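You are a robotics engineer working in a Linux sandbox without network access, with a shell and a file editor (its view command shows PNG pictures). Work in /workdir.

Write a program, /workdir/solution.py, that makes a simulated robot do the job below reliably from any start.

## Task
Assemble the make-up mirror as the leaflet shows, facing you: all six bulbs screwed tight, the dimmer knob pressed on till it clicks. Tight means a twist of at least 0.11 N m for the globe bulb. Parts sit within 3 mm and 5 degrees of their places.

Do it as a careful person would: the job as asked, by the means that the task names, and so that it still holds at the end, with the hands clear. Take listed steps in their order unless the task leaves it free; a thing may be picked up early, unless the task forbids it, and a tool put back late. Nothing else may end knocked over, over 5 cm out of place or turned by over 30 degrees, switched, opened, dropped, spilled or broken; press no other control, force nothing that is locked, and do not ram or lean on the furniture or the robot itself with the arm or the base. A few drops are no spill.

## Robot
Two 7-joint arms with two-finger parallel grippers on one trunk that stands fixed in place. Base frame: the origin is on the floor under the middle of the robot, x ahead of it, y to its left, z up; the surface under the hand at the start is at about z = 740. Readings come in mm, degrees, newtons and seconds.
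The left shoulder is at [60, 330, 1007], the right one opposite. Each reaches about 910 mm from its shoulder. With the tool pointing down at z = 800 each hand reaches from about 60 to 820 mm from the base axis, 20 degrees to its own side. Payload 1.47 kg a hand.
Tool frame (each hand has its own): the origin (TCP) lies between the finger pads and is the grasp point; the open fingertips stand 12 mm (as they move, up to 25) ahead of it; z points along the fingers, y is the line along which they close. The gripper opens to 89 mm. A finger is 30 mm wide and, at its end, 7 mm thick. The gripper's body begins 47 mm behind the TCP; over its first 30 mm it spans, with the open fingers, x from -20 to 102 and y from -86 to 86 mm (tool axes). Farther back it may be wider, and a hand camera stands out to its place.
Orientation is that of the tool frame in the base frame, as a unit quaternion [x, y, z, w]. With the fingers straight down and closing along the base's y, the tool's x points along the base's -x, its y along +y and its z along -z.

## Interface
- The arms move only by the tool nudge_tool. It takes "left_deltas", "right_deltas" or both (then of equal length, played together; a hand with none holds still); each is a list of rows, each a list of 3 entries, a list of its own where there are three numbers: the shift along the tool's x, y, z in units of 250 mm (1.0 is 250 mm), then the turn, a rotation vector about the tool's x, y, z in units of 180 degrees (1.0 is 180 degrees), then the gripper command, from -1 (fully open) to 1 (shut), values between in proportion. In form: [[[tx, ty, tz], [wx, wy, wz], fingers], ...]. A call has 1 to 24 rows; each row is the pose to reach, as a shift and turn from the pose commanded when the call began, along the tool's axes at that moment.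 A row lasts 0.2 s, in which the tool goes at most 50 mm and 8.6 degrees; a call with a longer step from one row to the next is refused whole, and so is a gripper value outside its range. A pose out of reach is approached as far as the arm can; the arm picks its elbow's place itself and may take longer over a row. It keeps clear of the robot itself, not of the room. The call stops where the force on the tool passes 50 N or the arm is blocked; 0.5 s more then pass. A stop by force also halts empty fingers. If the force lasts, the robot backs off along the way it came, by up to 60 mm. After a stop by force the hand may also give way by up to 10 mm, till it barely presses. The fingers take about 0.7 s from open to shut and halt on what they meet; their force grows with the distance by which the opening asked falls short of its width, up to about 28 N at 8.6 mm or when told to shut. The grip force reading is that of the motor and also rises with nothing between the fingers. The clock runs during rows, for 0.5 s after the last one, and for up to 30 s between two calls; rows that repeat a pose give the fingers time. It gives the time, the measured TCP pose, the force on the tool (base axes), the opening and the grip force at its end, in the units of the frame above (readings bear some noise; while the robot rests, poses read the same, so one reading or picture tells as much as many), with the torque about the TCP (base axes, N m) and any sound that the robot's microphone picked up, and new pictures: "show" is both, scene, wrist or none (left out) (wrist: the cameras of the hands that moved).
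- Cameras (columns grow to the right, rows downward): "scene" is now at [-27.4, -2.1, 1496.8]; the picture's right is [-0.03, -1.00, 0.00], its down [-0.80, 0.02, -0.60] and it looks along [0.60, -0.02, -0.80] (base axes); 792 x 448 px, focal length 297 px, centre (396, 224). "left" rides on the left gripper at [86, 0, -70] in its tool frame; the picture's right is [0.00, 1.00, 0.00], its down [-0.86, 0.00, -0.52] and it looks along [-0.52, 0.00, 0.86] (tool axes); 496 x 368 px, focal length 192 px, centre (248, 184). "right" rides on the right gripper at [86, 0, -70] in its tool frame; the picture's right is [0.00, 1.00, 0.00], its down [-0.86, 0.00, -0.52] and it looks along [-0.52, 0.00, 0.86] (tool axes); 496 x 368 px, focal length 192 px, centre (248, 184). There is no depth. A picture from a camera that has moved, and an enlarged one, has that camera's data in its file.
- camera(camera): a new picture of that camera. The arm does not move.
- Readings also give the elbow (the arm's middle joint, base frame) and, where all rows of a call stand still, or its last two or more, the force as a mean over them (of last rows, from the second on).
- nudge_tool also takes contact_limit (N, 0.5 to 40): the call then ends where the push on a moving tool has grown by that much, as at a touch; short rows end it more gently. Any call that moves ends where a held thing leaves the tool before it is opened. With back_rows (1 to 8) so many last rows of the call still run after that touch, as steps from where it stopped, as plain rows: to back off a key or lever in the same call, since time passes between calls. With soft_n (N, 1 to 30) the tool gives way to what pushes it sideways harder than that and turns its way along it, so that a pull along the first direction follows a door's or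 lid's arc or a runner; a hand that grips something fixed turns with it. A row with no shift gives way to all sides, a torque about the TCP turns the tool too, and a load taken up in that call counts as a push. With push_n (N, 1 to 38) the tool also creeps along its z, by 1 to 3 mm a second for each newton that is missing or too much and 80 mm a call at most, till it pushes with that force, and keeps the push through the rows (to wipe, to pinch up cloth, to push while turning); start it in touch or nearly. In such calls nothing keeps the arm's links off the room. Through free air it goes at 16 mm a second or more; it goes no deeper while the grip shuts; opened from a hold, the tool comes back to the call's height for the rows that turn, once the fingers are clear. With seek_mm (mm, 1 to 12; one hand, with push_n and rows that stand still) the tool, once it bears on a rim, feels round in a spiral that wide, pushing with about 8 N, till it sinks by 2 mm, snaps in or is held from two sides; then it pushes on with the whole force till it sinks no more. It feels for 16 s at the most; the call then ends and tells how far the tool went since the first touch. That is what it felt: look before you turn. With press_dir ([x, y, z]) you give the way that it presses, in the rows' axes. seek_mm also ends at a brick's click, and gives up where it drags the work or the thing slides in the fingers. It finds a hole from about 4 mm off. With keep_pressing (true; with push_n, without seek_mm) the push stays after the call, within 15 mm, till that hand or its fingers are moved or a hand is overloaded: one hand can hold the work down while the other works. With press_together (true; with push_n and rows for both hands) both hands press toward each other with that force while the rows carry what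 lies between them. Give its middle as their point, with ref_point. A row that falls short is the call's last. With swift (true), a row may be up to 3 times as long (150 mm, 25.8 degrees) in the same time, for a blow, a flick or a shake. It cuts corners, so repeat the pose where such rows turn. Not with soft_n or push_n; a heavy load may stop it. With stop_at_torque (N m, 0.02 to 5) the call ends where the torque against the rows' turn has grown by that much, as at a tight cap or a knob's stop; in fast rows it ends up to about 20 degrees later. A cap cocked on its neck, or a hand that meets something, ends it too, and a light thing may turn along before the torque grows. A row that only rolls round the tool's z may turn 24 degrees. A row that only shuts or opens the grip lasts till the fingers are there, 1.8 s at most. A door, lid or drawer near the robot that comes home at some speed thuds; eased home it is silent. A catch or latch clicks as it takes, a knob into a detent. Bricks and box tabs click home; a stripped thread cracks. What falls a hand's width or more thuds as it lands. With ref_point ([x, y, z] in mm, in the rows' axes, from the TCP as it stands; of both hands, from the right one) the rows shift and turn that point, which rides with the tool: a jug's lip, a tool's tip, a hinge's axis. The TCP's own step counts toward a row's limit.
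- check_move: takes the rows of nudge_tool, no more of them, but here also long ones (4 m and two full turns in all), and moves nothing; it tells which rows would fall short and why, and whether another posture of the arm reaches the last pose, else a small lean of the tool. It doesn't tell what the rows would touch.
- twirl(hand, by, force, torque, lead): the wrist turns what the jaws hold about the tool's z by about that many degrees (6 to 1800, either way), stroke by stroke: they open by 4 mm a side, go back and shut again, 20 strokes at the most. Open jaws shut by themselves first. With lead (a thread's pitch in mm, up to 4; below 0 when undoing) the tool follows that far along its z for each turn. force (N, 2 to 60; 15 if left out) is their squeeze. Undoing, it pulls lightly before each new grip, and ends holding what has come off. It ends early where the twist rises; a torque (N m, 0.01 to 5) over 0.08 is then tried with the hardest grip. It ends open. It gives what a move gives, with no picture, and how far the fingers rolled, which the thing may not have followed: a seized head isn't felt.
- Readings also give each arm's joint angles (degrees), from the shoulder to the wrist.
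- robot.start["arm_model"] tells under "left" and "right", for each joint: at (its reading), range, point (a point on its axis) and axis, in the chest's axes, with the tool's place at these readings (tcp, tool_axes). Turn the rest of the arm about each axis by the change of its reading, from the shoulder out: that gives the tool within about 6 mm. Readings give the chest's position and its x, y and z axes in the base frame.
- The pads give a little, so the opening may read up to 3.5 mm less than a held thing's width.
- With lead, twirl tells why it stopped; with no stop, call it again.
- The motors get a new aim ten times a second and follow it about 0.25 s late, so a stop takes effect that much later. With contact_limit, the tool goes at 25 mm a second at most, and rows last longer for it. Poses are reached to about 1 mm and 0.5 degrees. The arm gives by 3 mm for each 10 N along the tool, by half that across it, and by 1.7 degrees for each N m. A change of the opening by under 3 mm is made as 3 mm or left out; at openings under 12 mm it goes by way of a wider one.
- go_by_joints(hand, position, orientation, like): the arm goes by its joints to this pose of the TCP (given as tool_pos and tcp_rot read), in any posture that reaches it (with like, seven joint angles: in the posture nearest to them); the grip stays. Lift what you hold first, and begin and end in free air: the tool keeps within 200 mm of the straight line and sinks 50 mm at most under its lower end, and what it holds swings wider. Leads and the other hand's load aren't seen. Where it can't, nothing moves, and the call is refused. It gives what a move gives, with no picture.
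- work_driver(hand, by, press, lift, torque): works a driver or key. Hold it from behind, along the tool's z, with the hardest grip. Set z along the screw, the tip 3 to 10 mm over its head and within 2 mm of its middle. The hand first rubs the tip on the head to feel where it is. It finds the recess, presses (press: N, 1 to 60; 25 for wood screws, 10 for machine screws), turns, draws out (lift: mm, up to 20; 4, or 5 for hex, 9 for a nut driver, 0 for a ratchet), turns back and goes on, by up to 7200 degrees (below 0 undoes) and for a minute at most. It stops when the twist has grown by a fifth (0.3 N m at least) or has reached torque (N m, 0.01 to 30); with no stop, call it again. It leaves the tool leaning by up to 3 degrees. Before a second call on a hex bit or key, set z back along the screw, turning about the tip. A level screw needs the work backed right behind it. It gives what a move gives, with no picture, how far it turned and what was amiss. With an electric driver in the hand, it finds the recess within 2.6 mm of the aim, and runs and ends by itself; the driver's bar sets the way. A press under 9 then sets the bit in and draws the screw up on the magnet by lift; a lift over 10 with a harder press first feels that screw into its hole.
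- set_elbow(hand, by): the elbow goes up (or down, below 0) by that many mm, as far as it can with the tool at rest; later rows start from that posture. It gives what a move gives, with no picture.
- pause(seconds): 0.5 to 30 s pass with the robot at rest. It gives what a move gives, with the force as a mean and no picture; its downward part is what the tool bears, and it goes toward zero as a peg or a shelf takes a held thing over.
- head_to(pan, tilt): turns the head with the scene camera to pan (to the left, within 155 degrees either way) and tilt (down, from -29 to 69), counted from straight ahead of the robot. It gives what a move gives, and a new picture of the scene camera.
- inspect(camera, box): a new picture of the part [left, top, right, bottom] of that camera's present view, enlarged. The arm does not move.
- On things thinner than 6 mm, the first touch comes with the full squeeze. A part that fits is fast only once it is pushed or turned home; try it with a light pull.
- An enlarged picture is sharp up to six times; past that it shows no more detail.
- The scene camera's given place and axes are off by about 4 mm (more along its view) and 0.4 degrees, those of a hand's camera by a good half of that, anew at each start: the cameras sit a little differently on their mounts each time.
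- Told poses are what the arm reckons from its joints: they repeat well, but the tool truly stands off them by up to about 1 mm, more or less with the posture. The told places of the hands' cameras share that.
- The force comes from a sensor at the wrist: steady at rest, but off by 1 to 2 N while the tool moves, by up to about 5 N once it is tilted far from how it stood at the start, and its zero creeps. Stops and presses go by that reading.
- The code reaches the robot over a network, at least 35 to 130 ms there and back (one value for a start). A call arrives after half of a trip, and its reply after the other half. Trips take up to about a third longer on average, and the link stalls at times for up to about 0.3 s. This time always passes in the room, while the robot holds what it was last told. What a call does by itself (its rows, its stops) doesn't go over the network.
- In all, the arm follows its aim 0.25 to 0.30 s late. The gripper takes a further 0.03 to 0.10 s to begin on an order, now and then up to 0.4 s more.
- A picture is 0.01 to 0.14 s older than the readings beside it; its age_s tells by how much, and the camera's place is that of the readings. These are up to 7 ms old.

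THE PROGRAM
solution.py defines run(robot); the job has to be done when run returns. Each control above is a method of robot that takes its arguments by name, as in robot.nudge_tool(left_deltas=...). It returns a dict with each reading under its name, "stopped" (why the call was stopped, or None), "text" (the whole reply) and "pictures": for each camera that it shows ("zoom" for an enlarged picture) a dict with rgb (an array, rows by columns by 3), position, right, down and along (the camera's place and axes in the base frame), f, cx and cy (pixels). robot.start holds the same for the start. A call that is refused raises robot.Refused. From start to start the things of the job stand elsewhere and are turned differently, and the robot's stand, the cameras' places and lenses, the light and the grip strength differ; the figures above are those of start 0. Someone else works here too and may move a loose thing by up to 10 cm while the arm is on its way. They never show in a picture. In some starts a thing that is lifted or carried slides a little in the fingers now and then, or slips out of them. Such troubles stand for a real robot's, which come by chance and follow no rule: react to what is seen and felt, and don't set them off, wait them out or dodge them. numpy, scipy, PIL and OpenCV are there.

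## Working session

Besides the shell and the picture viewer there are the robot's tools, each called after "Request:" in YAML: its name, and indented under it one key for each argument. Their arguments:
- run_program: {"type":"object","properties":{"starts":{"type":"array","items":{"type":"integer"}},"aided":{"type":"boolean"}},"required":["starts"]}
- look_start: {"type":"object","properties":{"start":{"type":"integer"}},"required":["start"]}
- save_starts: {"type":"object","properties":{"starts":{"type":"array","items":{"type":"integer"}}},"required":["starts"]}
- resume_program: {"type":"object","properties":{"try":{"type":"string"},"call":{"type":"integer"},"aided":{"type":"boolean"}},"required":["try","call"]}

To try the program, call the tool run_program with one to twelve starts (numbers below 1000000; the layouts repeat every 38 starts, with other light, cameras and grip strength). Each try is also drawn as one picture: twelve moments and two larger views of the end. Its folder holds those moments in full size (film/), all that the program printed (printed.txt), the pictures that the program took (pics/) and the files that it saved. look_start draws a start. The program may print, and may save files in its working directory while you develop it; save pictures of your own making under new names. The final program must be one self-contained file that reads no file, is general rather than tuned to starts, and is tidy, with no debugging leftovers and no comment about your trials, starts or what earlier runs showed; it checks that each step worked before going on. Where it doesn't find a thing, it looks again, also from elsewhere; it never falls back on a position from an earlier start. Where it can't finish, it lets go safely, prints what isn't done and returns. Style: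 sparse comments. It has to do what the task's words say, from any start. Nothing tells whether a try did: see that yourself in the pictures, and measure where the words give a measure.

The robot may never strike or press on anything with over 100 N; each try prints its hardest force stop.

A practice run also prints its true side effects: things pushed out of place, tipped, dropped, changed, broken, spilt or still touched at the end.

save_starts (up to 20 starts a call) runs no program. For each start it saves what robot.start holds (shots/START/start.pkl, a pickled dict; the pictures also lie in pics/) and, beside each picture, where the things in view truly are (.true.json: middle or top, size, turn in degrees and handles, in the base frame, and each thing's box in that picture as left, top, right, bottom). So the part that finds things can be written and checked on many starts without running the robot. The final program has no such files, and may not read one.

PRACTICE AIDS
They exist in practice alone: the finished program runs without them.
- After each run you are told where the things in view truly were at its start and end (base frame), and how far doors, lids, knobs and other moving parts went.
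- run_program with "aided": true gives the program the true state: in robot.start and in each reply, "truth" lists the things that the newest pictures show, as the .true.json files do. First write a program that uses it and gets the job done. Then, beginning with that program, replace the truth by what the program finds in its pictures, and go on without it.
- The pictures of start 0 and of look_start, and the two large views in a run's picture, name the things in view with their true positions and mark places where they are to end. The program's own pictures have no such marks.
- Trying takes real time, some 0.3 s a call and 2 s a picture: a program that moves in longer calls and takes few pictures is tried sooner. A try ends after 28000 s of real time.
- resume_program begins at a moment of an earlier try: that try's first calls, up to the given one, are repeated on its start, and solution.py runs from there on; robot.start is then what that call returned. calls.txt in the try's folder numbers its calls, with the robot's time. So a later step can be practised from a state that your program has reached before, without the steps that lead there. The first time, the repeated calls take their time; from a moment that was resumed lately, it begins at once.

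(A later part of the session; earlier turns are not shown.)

```bash
cd /workdir && cat src/h_foot.py src/i_frame.py
```

```text
    # -- 1: the foot

    def foot_goal(self, ignored=()):
        """A clear place near the robot where the foot, with the frame in it, faces the robot."""
        rest = self.spot('rest')
        poses = np.array([flat(rest[0] + x, self.table[1] + y, TABLE, -90) for x in range(150, 330, 5) for y in range(-90, 91, 10)])
        frame = as_balls([(SEATS['frame'] @ S, half, r) for S, half, r in SHAPES['frame'][:1]])
        body, bulbs = np.vstack([as_balls(SHAPES['foot']), frame]), set(self.lying()) - set(ignored)
        gaps = self.room.hand_clearance(poses, body, ('foot', 'table', *self.fitted, *ignored))
        elbow_room = self.room.hand_clearance(poses, body, set(self.room.things) - bulbs)
        x, y = poses[:, 0, 3], poses[:, 1, 3]
        cost = x / 8 + np.abs(y) / 60 + (y - self.table[1]) ** 2 / 2500 + np.maximum(0, 13 - gaps) * 2 + np.maximum(0, 50 - elbow_room) / 8
        return poses[np.argmin(cost)]

    def foot_path(self, A, B):
        """A cost and poses that carry the foot from A to B, as low as can be."""
        body, swing = as_balls(SHAPES['foot']), wrap(yaw_of(B) - yaw_of(A))
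        middle = (A[:3, 3] + B[:3, 3]) / 2
        turning = sorted((middle + (x, y, 0) for x in range(-30, 91, 20) for y in range(-90, 91, 30)),
                         key=lambda p: norm(p - A[:3, 3]) + norm(p - B[:3, 3]))
        for height in (9, 24, 80):
            up = shift(0, 0, height)
            for point in [None] + turning:
                turns = [] if point is None else [flat(*point, yaw_of(A) + swing * s) for s in (0, .5, 1)]
                path = [up @ T for T in (A, *turns, B)]
                gaps = self.room.hand_clearance(path[:1] + between(path, 15, 6), body, ('foot', 'table', *self.fitted))
                ramp = np.arange(len(gaps)) * 1.5 - .5
                if (gaps > np.minimum(7, np.minimum(gaps[0] + ramp, gaps[-1] + ramp[::-1]))).all():
                    return height / 4 + len(gaps) / 10, path + [B]
        return np.inf, [B]

    def foot_paths(self, A, goal):
        """(cost, path) for carrying the foot to its goal or a part of the way."""
        body, swing = as_balls(SHAPES['foot']), wrap(yaw_of(goal) - yaw_of(A))
        ends = [(0, goal)]
        for share in (.7, .5, .3, 0):
            stops = np.array([shift(x, y, 0) @ goal @ turn(Z, (share - 1) * swing) for x in range(0, 91, 10) for y in range(-60, 61, 20)])
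            stops = stops[self.room.hand_clearance(stops, body, ('foot', 'table', *self.fitted)) > 10]
            ends += [(15 + abs(swing) * (1 - share) / 8, B) for B in stops[np.argsort(norm(stops[:, :3, 3] - goal[:3, 3]))[:1]]
                     if abs(swing) * share > 15 or norm(B[:3, 3] - A[:3, 3]) > 30]
        return [(base + cost, path) for base, B in ends for cost, path in [self.foot_path(A, B)]]

    def take_foot(self, goal):
        """Grips the foot's block, across it or by its ends; gives the arm and the way to carry it."""
        A, tries = self.places['foot'], []
        paths = self.foot_paths(A, goal)
        for size, across, base in ((33.5, 0, 0), (65.5, 90, 6)):
            grasps = [(base + tilt / 15, leaning(SLOT - (15 - tilt / 9) * Z, tilt, across + toward, roll) @ shift(0, 0, 12 - tip_depth(size)))
                      for tilt in (0, 12, 24, 36, 46) for toward in (0, 180)[:2 if tilt else 1] for roll in (0, 180)]
            tries += [(arm, size, [(c + cost + arm.strain(np.array(path) @ G).max(), G, path) for c, G in grasps for cost, path in paths])
                      for arm in self.arms]
        for arm, size, moves in sorted(tries, key=lambda t: min(cost + t[0].strain(A @ G) for cost, G, _ in t[2])):
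            arm.other.park()
            try:
                return arm, moves[self.take(arm, 'foot', moves, size, fit_foot, 105)][2]
            except Cramped:
                continue
        raise Cramped('the foot is out of reach')

    def look_at_foot(self, arm, local=(0, 0, 20)):
        point = apply(self.places['foot'], local)
        self.hover(arm, point, 230)
        picture = arm.camera.look(point, 140)
        score, T = match(picture, foot_outline, [self.places['foot'] @ turn(Z, a) for a in range(-6, 7, 2)], 12)
        share, T = fit_foot(picture, T)
        if share < .5:
            raise Trouble('the foot is not where it was')
        self.note('foot', T)
        return T

    def turn_foot(self):
        self.stand = self.foot_goal(self.lying())
        self.stand_bulbs(lambda: self.in_the_way('foot'))
        goal = self.stand = self.foot_goal()
        for _ in range(5):
            A = self.places['foot']
            if abs(wrap(yaw_of(A) + 90)) < 2 and norm(A[:3, 3] - goal[:3, 3]) < 12:
                return self.fitted.add('foot')
            arm, path = self.take_foot(goal)
            arm.move(shift(0, 0, path[0][2, 3] - TABLE) @ arm.pose, step=6, settle=1)
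            arm.move(*[T @ arm.grasp for T in path[1:-1]], step=15, swing=6, settle=1)
            arm.move(shift(0, 0, 8) @ path[-1] @ arm.grasp, step=20)
            arm.move(path[-1] @ arm.grasp, step=2, settle=1)
            self.release(arm, arm.opening + 14)
            self.note('foot', path[-1])
            self.look_at_foot(arm)
        raise Trouble('the foot does not face the robot')

    # -- 2 and 3: the knob and the dish

    def fetch_round(self, name, size, refit, depths, rolls):
        """Brings the knob or the dish over its seat on the foot; gives the arm that holds it."""
        arm, seat = self.arms_by(self.spot(name))[0], SEATS[name]
        arm.other.park()
        self.look_round(arm, self.spot(name))
        share, T = refit(arm.camera.look(self.spot(name), size), self.places[name])
        if share < .45:
            raise Trouble(f'the {name} is not where it was')
        self.note(name, T)
        seats = np.array([self.places['foot'] @ seat @ turn(Z, roll) for roll in rolls])
        grasps = [(tilt / 6 - depth / 3, leaning(-depth * Z, tilt, toward, roll) @ shift(0, 0, -tip_depth(size) - tilt / 4))
                  for depth in depths for tilt in (0, 14, 28) for toward in range(0, 360, 20) for roll in ((0, 180) if tilt else (0,))]

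        def costs(G):
            gaps = self.roomy(seats @ G, size + 11, skip=(name,))
            return arm.strain(seats @ G) + np.where(gaps > .5, np.maximum(0, 5 - gaps), np.inf)

        grasps = [(c + costs(G).min(), G, None) for c, G in grasps]
        try:
            self.take(arm, name, grasps, size, refit)
        except Cramped:
            self.stand_bulbs(lambda: self.in_the_way(name))
            arm.other.park()
            self.take(arm, name, grasps, size, refit)
        self.lift(arm)
        self.check_hold(arm, size, refit)
        ways = [(c, [shift(0, 0, up) @ S @ arm.grasp for up in (75, 0)]) for c, S in zip(costs(arm.grasp), seats)]
        seat = seat @ turn(Z, rolls[arm.reach(ways)])
        picture = arm.camera.look(apply(self.places['foot'] @ seat, -15 * Z), 75)
        share, T = fit_foot(picture, self.places['foot'])
        if share < .3:
            raise Trouble('the foot is not where it was')
        self.note('foot', T)
        arm.move(shift(0, 0, 28) @ T @ seat @ arm.grasp, step=20, settle=1)
        self.check_hold(arm, size, refit)
        return arm, T @ seat

    def fit_knob(self):
        arm, seat = self.fetch_round('knob', 26, fit_knob, (14.5, 12), (0,))
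        arm.move(shift(0, 0, 17) @ seat @ arm.grasp, step=6, settle=1)
        if arm.insert(seat, -Z, 10, step=1.5) > 10:
            raise Trouble('the knob does not find its shaft')
        for push in (12, 18, 24):
            if not self.snaps:
                arm.press(-Z, push, 8)
        self.release(arm, 37)
        self.fitted.add('knob')
        self.note('knob', seat)

    def press_knob(self):
        """Presses a knob that has not clicked yet with the shut fingers."""
        arm = self.arms_by(self.spot('knob'))[0]
        arm.other.park()
        top = apply(self.look_at_foot(arm) @ SEATS['knob'], 8 * Z)
        pokes = np.array([leaning(top, tilt, 0, roll) @ shift(0, 0, -tip_depth(0)) for tilt in (0, 12) for roll in range(0, 360, 30)])
        gaps = self.roomy(shift(0, 0, -8) @ pokes, 0, skip=('knob', 'foot'))
        ways = [(arm.strain(P) if gap > 3 else np.inf, [shift(0, 0, 60) @ P, P]) for P, gap in zip(pokes, gaps)]
        P = pokes[arm.reach(ways, width=0)]
        arm.move(shift(0, 0, 5) @ P, step=20, settle=1)
        arm.press(-Z, 36, 15)
        self.snaps += P[2, 3] - arm.pose[2, 3] > 7
        arm.move(shift(0, 0, 60) @ arm.pose, step=20)
        if not self.snaps:
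            raise Trouble('the knob does not click')

    def fit_dish(self):
        arm, seat = self.fetch_round('dish', 56, fit_dish, (16, 12), range(0, 360, 20))
        arm.move(shift(0, 0, 9) @ seat @ arm.grasp, step=10, settle=1)
        if arm.insert(seat, -Z, 2.5, step=1.5) > 3:
            raise Trouble('the dish does not go into its ring')
        self.release(arm, 67)
        share, T = fit_dish(arm.camera.look(seat[:3, 3], 45), seat)
        if share < .45 or norm(T[:3, 3] - seat[:3, 3]) > 3 or angle(T[:3, 2], Z) > 4:
            raise Trouble('the dish does not sit in its ring')
        self.fitted.add('dish')

    # -- 4: the frame

    def frame_ways(self):
        """The two ways of the hand to the top edge of the lying frame, and on up."""
        return [[shift(0, 0, 70) @ G @ shift(0, 0, -50), G @ shift(0, 0, -30), G, shift(0, 0, 170) @ G @ shift(0, 0, 60)]
                for G in (self.places['frame'] @ top_grasp(16, side, 11, PITCH) for side in (-1, 1))]

    def raise_frame(self, arm):
        """Takes the frame by its top edge, tips it up on its tongue, takes it deeper and lifts it."""
        F, ways, width = self.places['frame'], self.frame_ways(), 48

        def tipped(degrees):
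            T = turn(F[:3, 0], min(degrees, 17), apply(F, (0, -100, -9))) @ F
            return turn(F[:3, 0], max(degrees - 17, 0), apply(T, TONGUE_END - 9 * Z)) @ T

        gaps = [self.room.hand_clearance(between(way[:3], 15, 8), hand_balls(width), ('frame',)).min() for way in ways]
        side = (-1, 1)[arm.reach([(max(0, 8 - gap) if gap > 0 else np.inf, way) for gap, way in zip(gaps, ways)], width=width)]
        picture = arm.camera.look(apply(F, SOCKETS), 20)
        share, F = settle(picture, frame_outline, F)
        if share < .4:
            raise Trouble('the frame is not where it was')
        G = F @ top_grasp(16, side, 11, PITCH)
        arm.move(G @ shift(0, 0, -30), settle=1)
        if arm.move(G, step=6, settle=1, contact_limit=6) or not 26 < arm.grip(0) < 40:
            arm.grip(width)
            raise Trouble('the fingers missed the frame')
        arc = [G] + [tipped(a) @ top_grasp(18, side, 0, PITCH - a) for a in (6, 12, 17, 23, 29, PITCH)]
        arm.move(*arc[1:], step=15, settle=1)
        arm.grip(26)
        arm.move(arm.pose @ shift(0, 0, 36), step=10, settle=1)
        if not 14 < arm.grip(0) < 24:
            raise Trouble('the frame left the fingers')
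        arm.held, arm.grasp = 'frame', top_grasp(54, side)
        self.raised = arm.side, arm.grasp, arc
        self.forget('frame')
        arm.move(shift(0, 0, 90) @ arm.pose, step=15, settle=1)

    def lay_frame(self):
        """Lays the frame back on its rest, the way it was raised."""
        side, grasp, arc = self.raised
        arm = getattr(self, side)
        if arm is not self.bearer:
            self.hand_over(arm.other, [grasp])
        stand = arc[-1] @ shift(0, 0, 36) @ inv(grasp) @ arm.grasp
        arm.travel(shift(0, 0, 90) @ stand, stand, step=25)
        arm.move(shift(0, 0, 10) @ stand, step=20)
        arm.move(stand, step=2, contact_limit=3)
        arm.grip(26)
        arm.move(arc[-1], step=10, settle=1)
        arm.grip(0)
        arm.move(*arc[-2::-1], step=15, settle=1)
        self.release(arm, 48)

    def see_frame(self, camera, T, doubt=(6, 6, 6, 3, 3, 3)):
        picture = camera.look(apply(T, [*SOCKETS, TONGUE_END]), 30)
        guess = match(picture, frame_outline, [T @ turn(Z, a) for a in range(-8, 9)], 20)[1]
        return best(fit([picture], frame_outline, G, doubt, 4) for G in (T, guess))

    def check_frame(self, arm, doubt):
        """Looks how the frame hangs in the fingers."""
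        if not 14 < arm.opening < 25:
            raise Slipped('the frame left the fingers')
        share, T = self.see_frame(self.scene, arm.load, doubt)
        if share < .45:
            raise Trouble('the frame is not seen in the fingers')
        arm.grasp = inv(T) @ arm.pose
        return T

    def hand_over(self, giver, grasps):
        """The other hand takes the upright frame by one of these grasps."""
        taker, sign = giver.other, getattr(self, self.raised[0]).sign
        places = [pose((x, self.table[1] / 2 + y * sign, z), np.array([-Y, Z, -X]).T)
                  for x, y, z in ((450, 20, 1020), (420, 50, 1020), (480, 0, 1040), (400, 80, 1040))]
        U = places[giver.reach([(i, [U @ giver.grasp]) for i, U in enumerate(places)], step=30)]
        giver.move(U @ giver.grasp, settle=1)
        U = self.check_frame(giver, (3, 3, 1, 1, 1, 3))
        self.note('frame', U)
        try:
            G = U @ grasps[taker.reach([(0, [U @ G @ shift(0, 0, -100), U @ G]) for G in grasps], width=45)]
        finally:
            self.forget('frame')
        if taker.move(G, step=6, settle=1, contact_limit=6) or not 14 < taker.grip(0) < 24:
            taker.move(taker.pose, width=45, settle=3)
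            taker.move(G @ shift(0, 0, -100), step=25)
            raise Trouble('the other hand missed the frame')
        giver.grip(50)
        giver.held, taker.held, taker.grasp = None, 'frame', inv(U) @ G
        giver.move(giver.pose @ shift(0, 0, -85), step=25)

    def fit_frame(self):
        if not self.bearer:
            self.stand_bulbs(lambda: self.lying() + self.in_the_way('frame'))
            arm = self.left if self.places['frame'][1, 1] > 0 else self.right
            arm.other.park()
            self.raise_frame(arm)
        if self.bearer.side == self.raised[0]:
            sign = self.bearer.sign
            self.hand_over(self.bearer, [pointing((62 * sign, 45, 0), -sign * X, side * Y) for side in (1, -1)])
        arm = self.bearer
        self.insert_frame(arm)
        arm.press(-Z, 8, 5)
        self.release(arm, 45, 70)
        self.fitted.add('frame')
        seat = self.places['foot'] @ SEATS['frame']
        share, T = self.see_frame(self.scene, seat)
        self.note('frame', T if share > .6 else seat)

    def insert_frame(self, arm):
        """Dips a corner of the tongue into the slot, leans it against the slot's walls, rights it and lowers it."""
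        side, foot = -arm.sign, self.places['foot']
        corner, nook = TONGUE_END + (23 * side, 0, 9), SLOT + (23.6 * side, -9.6, 0)

        def at(inset, height, tilt):
            lean = turn(X, 12 * tilt) @ turn(Y, 5 * side * tilt) @ pose(rotation=SEATS['frame'][:3, :3])
            return foot @ shift(nook + (-side * inset, inset, height)) @ lean @ shift(-corner) @ arm.grasp

        def felt():
            return apply(inv(foot) @ arm.load, corner) - nook

        arm.travel(at(3, 40, 0), at(3, 10, 1), at(0, -32, 0), step=25, skip=('foot',))
        for _ in range(3):
            arm.move(at(3, 18, 0), step=15, settle=1)
            self.check_frame(arm, (3, 3, .5, .2, .2, 3))
            share, T = fit_foot(self.scene.look(foot[:3, 3], 110), foot)
            if share < .3 or norm(T[:3, 3] - foot[:3, 3]) > 4:
                raise Trouble('the foot is not where it was')
            nook = SLOT + (23.6 * side, -9.6, 0)
            arm.move(at(3, 14, 1), at(3, 5, 1), step=12, swing=3, settle=1)
            arm.move(at(3, -4.5, 1), step=1.5, settle=1, contact_limit=2)
            depth = felt()[2]
            if depth < -2:
                arm.move(at(-2.5, depth - .5, 1), step=2, settle=1)
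                nook = nook + felt() * (1, 1, 0)
                arm.move(at(-.5, depth - .5, 1), at(-.5, min(depth - 1.5, -4), 0), step=8, swing=2)
                arm.move(at(-.3, -8, 0), at(.5, -14, 0), at(.5, -35, 0), step=3, contact_limit=5)
                if felt()[2] < -27:
                    return
            arm.move(shift(0, 0, 15 - felt()[2]) @ arm.pose, step=6)
        raise Trouble('the frame does not go into its slot')
```

```bash
cd /workdir && cat src/j_bulbs.py src/k_run.py; cat dev/dbg.py dev/e16.py
```

```text
    # -- 5: the bulbs

    def fetch_bulb(self, arm, name):
        """Takes a standing bulb end on and draws it out of its holder."""
        floor = self.spot(self.holder_under(self.spot(name))) - 13 * Z

        def refit(picture, T):
            share, centre = fit_globe(picture, match(picture, globe_outline, [shift(T[:3, 3])], 12, 1)[1][:3, 3])
            leans = norm((centre - floor)[:2]) > 3.5
            return share, pointing(centre, floor - centre if leans else -Z, T[:3, 0])

        self.note(name, bulb_at(level(self.spot(name), floor[2] + BULB_TIP), -Z))
        grasps = [(0, turn(Z, roll) @ shift(0, 0, -END_DEPTH), None) for roll in range(0, 360, 15)]
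        self.take(arm, name, grasps, 2 * GLOBE, refit, square=True)
        arm.move(arm.pose @ shift(0, 0, -20), arm.pose @ shift(0, 0, -70), step=20, settle=1)
        self.check_bulb(arm)

    def check_bulb(self, arm):
        """Looks how a bulb held end on sits in the fingers."""
        picture = arm.camera.look(apply(arm.load, [0 * Z, 22 * Z]), 27)
        share, B = fit_held(picture, arm.load)
        if abs(arm.opening - 2 * GLOBE + 1.5) > 5:
            raise Slipped('the bulb left the fingers')
        if share < .45:
            raise Trouble('the bulb is not seen in the fingers')
        arm.grasp = inv(pointing(B[:3, 3], B[:3, 2], arm.pose[:3, 0])) @ arm.pose

    def socket(self, k, mouth=None):
        """A socket's pose; a seen mouth tells how the frame leans in its slot."""
        if mouth is None:
            return self.places['frame'] @ shift(SOCKETS[k])
        M = self.places['foot'] @ SEATS['frame'] @ shift(SOCKETS[k])
        lean = np.degrees((apply(inv(M), mouth)[2] + 1) / (SOCKETS[k] - TONGUE_END)[1])
        M = pose(mouth, (M @ turn(X, np.clip(lean, -2.3, 2.3)))[:3, :3])
        self.note('frame', M @ shift(-SOCKETS[k]))
        return M

    def face_socket(self, arm, k, grasp, width=None):
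        """Brings the hand before a socket, with room for long strokes; gives their first roll and their span."""
        M, rolls = self.socket(k), np.arange(0, 675, 15)
        gaps = self.roomy([facing(M, TIGHT + END_DEPTH, roll) for roll in rolls], 50, ('frame', lit(k)), ())
        sweeps = [(first, span, gaps[(rolls >= first) & (rolls <= first + span)].min())
                  for span in (300, 255, 210, 165, 135, 105) for first in rolls[:24]]
        ways = [(3000 / span + max(0, 12 - gap) / 3 if gap > 4 else np.inf,
                 [facing(M, out, first + roll) @ grasp for out, roll in ((85, 0), (LOOSE, 0), (LOOSE, span / 2), (TIGHT, span))])
                for first, span, gap in sweeps]
        return sweeps[arm.reach(ways, width=width)][:2]

    def see_socket(self, arm, k):
        M = self.socket(k)
        picture = arm.camera.look(M[:3, 3], 32)
        M = match(picture, mouth_outline, [M @ shift(0, 0, out) for out in (0, -6, 6, -12, 12)], 12, 1)[1]
        share, M = fit([picture], mouth_outline, M, (4, 4, 6, 0, 0, 0), 1.5)
        if share < .55:
            raise Trouble('a socket is not where it was')
        return self.socket(k, M[:3, 3])

    def standing_out(self, arm):
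        """How far the held globe is seen to stand out from the socket."""
        share, out = fit_collar(arm.camera.look(apply(arm.load, LOOSE * Z), 26), arm.load)
        return out if share > .5 else np.nan

    def start_thread(self, arm, k, first, span):
        """Sets the held bulb into a socket and turns it till the thread holds it against a light pull."""
        for push in (1, 1.5, 2, 2.5):
            M = self.see_socket(arm, k)
            self.check_bulb(arm)
            axis = inv(arm.grasp)
            arm.move(facing(M, 44, first) @ arm.grasp, step=15, settle=1)
            arm.move(facing(M, LOOSE - push, first) @ arm.grasp, step=1.5, settle=1, contact_limit=4)
            if not self.standing_out(arm) > LOOSE + 1.5:
                start = arm.pose
                cocked = arm.roll(span, span * LEAD, 8, axis, stop_at_torque=.12)
                before, turned = self.standing_out(arm), rolled(start, arm.pose)
                if not cocked:
                    resisted = arm.move(arm.pose @ shift(0, 0, -2.5), step=1.25, settle=1, contact_limit=4)
                    if resisted or self.standing_out(arm) < before + 1.2:
                        return turned
                arm.roll(-turned, -turned * LEAD, 8, axis)
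            if arm.move(facing(M, 50, first) @ arm.grasp, step=2, contact_limit=4):
                return 0
            arm.move(facing(M, 85, first) @ arm.grasp, settle=1)
        raise Trouble('a bulb does not catch in its socket')

    def regrip(self, arm, k, first):
        """Shuts the open fingers on a globe that sits in its socket."""
        out = max(TIGHT, LOOSE - self.turned[k] * LEAD)
        B = facing(self.socket(k), out, first)
        share, B = fit_limb(arm.camera.look(B[:3, 3], 34), B, 12)
        if share < .55:
            raise Trouble('a bulb is not seen in its socket')
        B = facing(self.socket(k, apply(B, out * Z)), out, first)
        self.note(lit(k), B)
        arm.move(B @ shift(0, 0, -END_DEPTH), step=15, settle=1)
        idle = arm.twist
        if abs(arm.grip(0) - 2 * GLOBE + 1.5) > 4:
            raise Trouble('the fingers missed a bulb')
        return idle

    def tighten(self, arm, k, first, span):
        """Turns a started bulb stroke by stroke, at last in small steps, till it holds the twist."""
        seated = self.turned[k] > FREE_TURNS + 150
        for _ in range(20):
            idle, start = self.regrip(arm, k, first), arm.pose
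            for pace, end in ((22, min(span, FREE_TURNS - self.turned[k])), (8, span)):
                rest = end - rolled(start, arm.pose)
                if rest > 2 * pace and not seated:
                    seated = arm.roll(rest, rest * LEAD, pace, stop_at_torque=.12)
            steps = 0
            while seated and rolled(start, arm.pose) < span and idle - arm.twist < TWIST:
                arm.roll(3, pace=3)
                steps += 1
                seated = steps < 3 or idle - arm.twist > .06
            held, turned = arm.twist, rolled(start, arm.pose)
            self.turned[k] += turned
            arm.grip(49)
            if arm.twist - held > TWIST - .02 and self.turned[k] > FREE_TURNS:
                self.tight.add(k)
                return arm.move(arm.pose @ shift(0, 0, -65), step=25)
            seated = seated or arm.twist - held > .09
            arm.roll(-turned)
        raise Trouble('a bulb does not come tight')

    def fit_bulb(self):
        """Screws in one more bulb."""
        for k in set(self.turned) - self.tight:
            arm = self.arms[k % 2]
            arm.other.park()
            return self.tighten(arm, k, *self.face_socket(arm, k, shift(0, 0, -END_DEPTH), 49))
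        name = self.next_bulb()
        arm = self.arms_by(self.spot(name))[0]
        k = max(set(range(6)) - self.tight, key=lambda k: (self.arms[k % 2] is arm, k))
        self.fetch_bulb(arm, name)
        first, span = self.face_socket(arm, k, arm.grasp)
        start = facing(self.socket(k), 0, first)
        self.turned[k] = self.start_thread(arm, k, first, span)
        self.fitted.add(lit(k))
        self.note(lit(k), arm.load)
        arm.grip(49)
        arm.held = None
        arm.roll(-rolled(start, arm.pose))
        self.tighten(arm, k, first, span)

    def next_bulb(self):
        """The name of a bulb that stands in a holder and has been looked at."""
        for _ in range(6):
            if not self.loose('bulb'):
                self.search('bulb')
            self.stand_bulbs(self.lying)
            standing = [name for name in self.loose('bulb') if name not in self.lying()]
            if not standing:
                break
            name = min(standing, key=lambda n: (self.arms_by(self.spot(n))[0].parked, self.spot(n)[0]))
            arm = self.arms_by(self.spot(name))[0]
            arm.other.park()
            if name in self.seen:
                return name
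            self.look_round(arm, self.spot(name))
        raise Trouble('no bulb can be taken end on')

    # -- setbacks

    def sweep(self, kind):
        """Looks over the table with the hands' cameras while something of this kind is missing."""
        for x, y in ((330, 200), (130, 330), (480, 160), (380, 430), (130, 100)):
            for arm in self.arms:
                if not self.missing(kind):
                    return
                point = self.table + (x, y * arm.sign, 0)
                arm.other.park()
                try:
                    picture = self.look_round(arm, point, reach=190)
                except Cramped:
                    continue
                if kind in ROUND:
                    self.note_round(kind, picture, point, 190)
                elif kind != 'bulb':
                    (self.note_foot if kind == 'foot' else self.note_frame)(picture, point, 190)

    def search(self, kind):
        """Looks for a missing thing with the scene camera, then with the hands' cameras."""
        self.survey()
        self.sweep(kind)
        if not self.loose(kind):
            raise Trouble(f'no {kind} is to be seen')

    def set_down(self, arm):
        """Puts the held thing back where it was taken, or failing that straight down."""
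        T = arm.source
        try:
            if arm.held != 'foot':
                arm.travel(*[shift(0, 0, up) @ T @ arm.grasp for up in (60, 0)])
                arm.move(shift(0, 0, 17) @ T @ arm.grasp, step=20)
                if self.holder_under(T[:3, 3]):
                    arm.insert(T, -Z, 6)
        except Slipped:
            return
        except Trouble as trouble:
            print(f'Setback: {trouble}.')
        arm.move(shift(0, 0, TABLE - arm.pose[2, 3]) @ arm.pose, step=5, contact_limit=2.5)

    def clear_hand(self, arm):
        """Lets go of what the hand holds, unless it is the frame, and draws it back from what is near."""
        if arm.held and arm.opening > 10:
            if arm is self.bearer:
                return arm.move(shift(0, 0, 40) @ arm.pose, step=10, contact_limit=15)
            self.set_down(arm)
        arm.held = None
        if arm.width < arm.opening - 3:
            arm.grip(min(89, arm.opening + 10))
        if self.room.hand_clearance(arm.pose, arm.balls()) < 30:
            arm.move(arm.pose @ shift(0, 0, -65), step=15, contact_limit=15)

    def next_step(self):
        if not self.calibrated:
            return self.prepare
        if 'knob' in self.fitted and 'foot' in self.fitted and not self.snaps:
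            return self.press_knob
        for name, step in (('foot', self.turn_foot), ('knob', self.fit_knob), ('dish', self.fit_dish), ('frame', self.fit_frame)):
            if name not in self.fitted:
                if self.bearer:
                    return step if name == 'frame' else self.lay_frame
                return step if name in self.places else lambda: self.search(name)
        return self.fit_bulb if len(self.tight) < 6 else None

    def work(self):
        """Takes the steps in their order; after a setback it clears the hands, looks again and goes on."""
        unsure = False
        while self.in_a_row < 6 and self.setbacks < 25:
            try:
                if unsure:
                    for arm in self.arms:
                        self.clear_hand(arm)
                    self.survey() if self.calibrated else None
                    unsure = False
                step = self.next_step()
                if step is None:
                    self.survey()
                    if self.next_step() is None:
                        return
                else:
                    step()
                    self.in_a_row = 0
            except (Trouble, self.robot.Refused) as trouble:
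                print(f'Setback: {trouble}.')
                self.in_a_row, self.setbacks, unsure = self.in_a_row + 1, self.setbacks + 1, True

    def finish(self):
        for arm in self.arms:
            for act in (self.lay_frame if self.bearer else lambda: None, lambda: self.clear_hand(arm), arm.park):
                try:
                    act()
                except (Trouble, self.robot.Refused) as trouble:
                    print(f'Setback: {trouble}.')
        undone = [f'the {name} is not in place' for name in ('foot', 'knob', 'dish', 'frame') if name not in self.fitted]
        undone += [f'{6 - len(self.tight)} of the bulbs are not tight'] * (len(self.tight) < 6)
        print('Not done: ' + '; '.join(undone) + '.' if undone else 'The mirror is assembled and all six bulbs are tight.')


def run(robot):
    job = Job(robot)
    try:
        job.work()
    finally:
        job.finish()


# ---- development only
import time as _time, pickle as _pickle, builtins as _b, os as _os, traceback as _tb
np.set_printoptions(precision=2, suppress=True, linewidth=200)
_LOG = None if _os.environ.get('FAKE') else open('log.txt', 'w')
def print(*a, **k):
    _b.print(*a, **k, file=_LOG, flush=True)
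def _f(v, d=1): return '[' + ' '.join(f'{x:.{d}f}' for x in v) + ']'
def _call(job, name, **k):
    r = getattr(job.robot, name)(**k); job.state = r = {**job.state, **r}; job.calls = getattr(job, 'calls', 0) + 1; job.snaps += 'heard: snap' in r['text']
    for t in r.get('truth') or []:
        if name in ('inspect', 'camera'): job.__dict__.setdefault('truths', []).append((job.calls, t))
    if name in ('inspect', 'camera'):
        if k['camera'] != 'scene' and name == 'inspect' and _os.environ.get('CAMLOG', ''):
            print('   cam', _f((inv(getattr(job, k['camera']).pose) @ camera_pose(r['pictures']['zoom']))[:3, 3], 2))
        return r
    h = k.get('hand') or ('left' if 'left_deltas' in k else 'right' if 'right_deltas' in k else getattr(job, '_h', 'left'))
    job._h = h
    extra = [l for l in r['text'].split('\n') if not l.startswith(('t:', 'left_', 'right_', 'chest', 'head pan', 'truth', 'left joints', 'right joints'))]
    o = ' '.join(f'{a}={b}' for a, b in k.items() if a not in ('left_deltas', 'right_deltas', 'hand', 'position', 'orientation', 'like', 'press_dir', 'ref_point'))
    n = len(k.get(h + '_deltas', []))
    print(f"#{job.calls} t={r['t']} {name[:4]}{n or ''} {h[0].upper()} {o} p={_f(r[h+'_tool_pos'])} F={_f(r[h+'_contact_force'])} T={_f(r[h+'_torque'],2)} op={r[h+'_opening']} q={_f(r[h+'_joint angles'],0)}", ' | '.join(extra)[:300])
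    return r
Bench.call = _call
def _wrap(cls, name, after=None, quiet=False):
    f = getattr(cls, name)
    def g(self, *a, **k):
        quiet or print(f'>> {name}', *[x.side if isinstance(x, Arm) else x for x in a if isinstance(x, (str, Arm))]); t = _time.process_time()
        try: r = f(self, *a, **k)
        except Trouble as e: print(f'!! {name}: {e}'); raise
        if after: after(self, r, *a)
        return r
    setattr(cls, name, g)
def tcentre(name, T):
    k = name.split()[0]
    return apply(T, {'bulb': (0, 0, 10.7), 'knob': (0, 0, -9), 'dish': (0, 0, -13), 'foot': (0, 0, 27), 'frame': (0, -31, 8), 'board': (0, 0, 2.5)}[k])
def versus(job, name, T, tag=''):
    """compares a pose with the newest truth"""
    key = {'bulb': 'globe', 'frame': 'mirror frame'}.get(name.split()[0], name.split()[0]); c = tcentre(name, T)
    L = [(n, t) for n, t in getattr(job, 'truths', [])[-150:] if key in t['name']]
    if not L: return
    near = [(n, t) for n, t in L if norm(np.array(t['centre']) - c) < 25] or L
    n, t = max(near, key=lambda x: (x[0], -norm(np.array(x[1]['centre']) - c)))
    tilt = angle(T[:3, 2], -Z if key == 'globe' else Z)
    print(f"   {tag} {name} at {_f(c)} err {_f(c - t['centre'])} yaw {yaw_of(T):.1f}/{t['yaw']} tilt {tilt:.1f}/{t['tilt']} (#{n})")
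def _places(job, r, *a):
    for n, T in job.places.items():
        if n.split()[0] in ('bulb', 'knob', 'dish', 'foot', 'frame') and n not in job.fitted and (not a or norm(T[:3, 3] - a[1]) < 150): versus(job, n, T)
_wrap(Bench, 'survey', _places); _wrap(Bench, 'look_round', _places)
_wrap(Bench, 'calibrate', lambda j, r, arm: (print('   mount', arm.camera.mount), versus(j, 'frame', j.places['frame'])))
_wrap(Bench, 'take', lambda j, r, arm, *a: print('   grasp', _f(inv(arm.grasp)[:3, 3]), 'axis', _f(arm.grasp[2, :3], 2), 'tool', _f(arm.pose[:3, 2], 2)))
_wrap(Job, 'look_at_foot', lambda j, r, *a: versus(j, 'foot', r))
_wrap(Bench, 'check_hold', lambda j, r, arm, *a: (print('   grasp', _f(inv(arm.grasp)[:3, 3]), 'axis', _f(arm.grasp[2, :3], 2)), versus(j, arm.held, arm.load)))
for _n in ('stand_bulb', 'turn_foot', 'fit_knob', 'press_knob', 'fit_dish', 'fit_frame', 'lay_frame', 'hand_over', 'insert_frame', 'fit_bulb', 'clear_hand', 'set_down', 'search'):
    if hasattr(Job, _n): _wrap(Job, _n)
def save(job, tag):
    S = {k: v for k, v in job.__dict__.items() if not callable(v) and k not in ('robot', 'left', 'right', 'arms', 'scene', 'room', 'truths', 'state')}
    D = dict(S=S, things=job.room.things, start=job.first, lens=job.scene.lens, smount=job.scene.mount, state={k: v for k, v in job.state.items() if k != 'pictures'},
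             arms=[dict(mount=a.camera.mount, **{k: v for k, v in a.__dict__.items() if k not in ('job', 'room', 'chain', 'camera', 'other')}) for a in job.arms])
    S.pop('first'); _pickle.dump(D, open(f'state_{tag}.pkl', 'wb')); print(f'== saved {tag} at call {job.calls}')
def begin(robot, path=None):
    if not path:
        job = Job(robot); job.first = robot.start; return job
    D = _pickle.load(open(path, 'rb')); now = robot.start
    class R:
        start, Refused = D['start'], robot.Refused
        def __getattr__(s, n): return getattr(robot, n)
    job = Job(R()); job.first = D['start']; job.state = {**D['state'], **now, 'pictures': {'scene': D['lens']}}
    job.scene = Camera(job, 'scene', lambda: np.eye(4)); job.scene.mount = D['smount']; job.__dict__.update(D['S']); job.room.things = D['things']
    for a, d in zip(job.arms, D['arms']): a.camera.mount = d.pop('mount'); a.__dict__.update(d)
    return job
def steps(job, *names):
    try:
        for n in names: getattr(job, n)(); save(job, n)
    except Exception:
        print(_tb.format_exc()[-700:]); _b.print('FAILED', _tb.format_exc()[-100:]); save(job, 'failed'); return True
def _show(name, f):
    def after(j, r, *a): print(f'   {name}:', f(j, r, *a))
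    _wrap(Job, name, after, True)
_show('check_bulb', lambda j, r, arm: f"grasp {_f(inv(arm.grasp)[:3, 3], 2)} axis {_f(arm.grasp[2, :3], 3)}")
_show('see_socket', lambda j, r, arm, k: f"{k} {_f(r[:3, 3])} z {_f(r[:3, 2], 3)} vs seat {_f(apply(inv(j.places['foot'] @ SEATS['frame'] @ shift(SOCKETS[k])), r[:3, 3]))}")
_show('face_socket', lambda j, r, *a: r)
_show('standing_out', lambda j, r, *a: f'{r:.1f}')
_show('start_thread', lambda j, r, *a: r)
_show('regrip', lambda j, r, arm, k, *a: f"idle {r:.3f} turned {j.turned[k]:.0f} at {_f(j.spot(lit(k)))}")
_show('tighten', lambda j, r, arm, k, *a: f"turned {j.turned[k]:.0f}")
_show('check_frame', lambda j, r, arm, *a: (versus(j, 'frame', r), f"grasp {_f(arm.grasp[:3, 3])} {_f(rotvec(arm.grasp))}")[1])
def _next(job, _f0=Job.next_step):
    step = _f0(job)
    if step and job.scene and hasattr(job, 'first'): save(job, f'c{job.calls}')
    if getattr(job, 'until', None) and job.until(job): raise KeyboardInterrupt
    return step
Job.next_step = _next
def go(job, until=None):
    job.until = until
    try:
        job.work(); job.finish()
    except KeyboardInterrupt: pass
    except Exception:
        print(_tb.format_exc()[-1200:]); _b.print('CRASH', _tb.format_exc()[-150:]); save(job, 'failed')
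    _b.print('setbacks', job.setbacks, 'fitted', len(job.fitted), 'tight', len(job.tight), 'cpu', int(_time.process_time()))
def run(robot):
    go(begin(robot))
```

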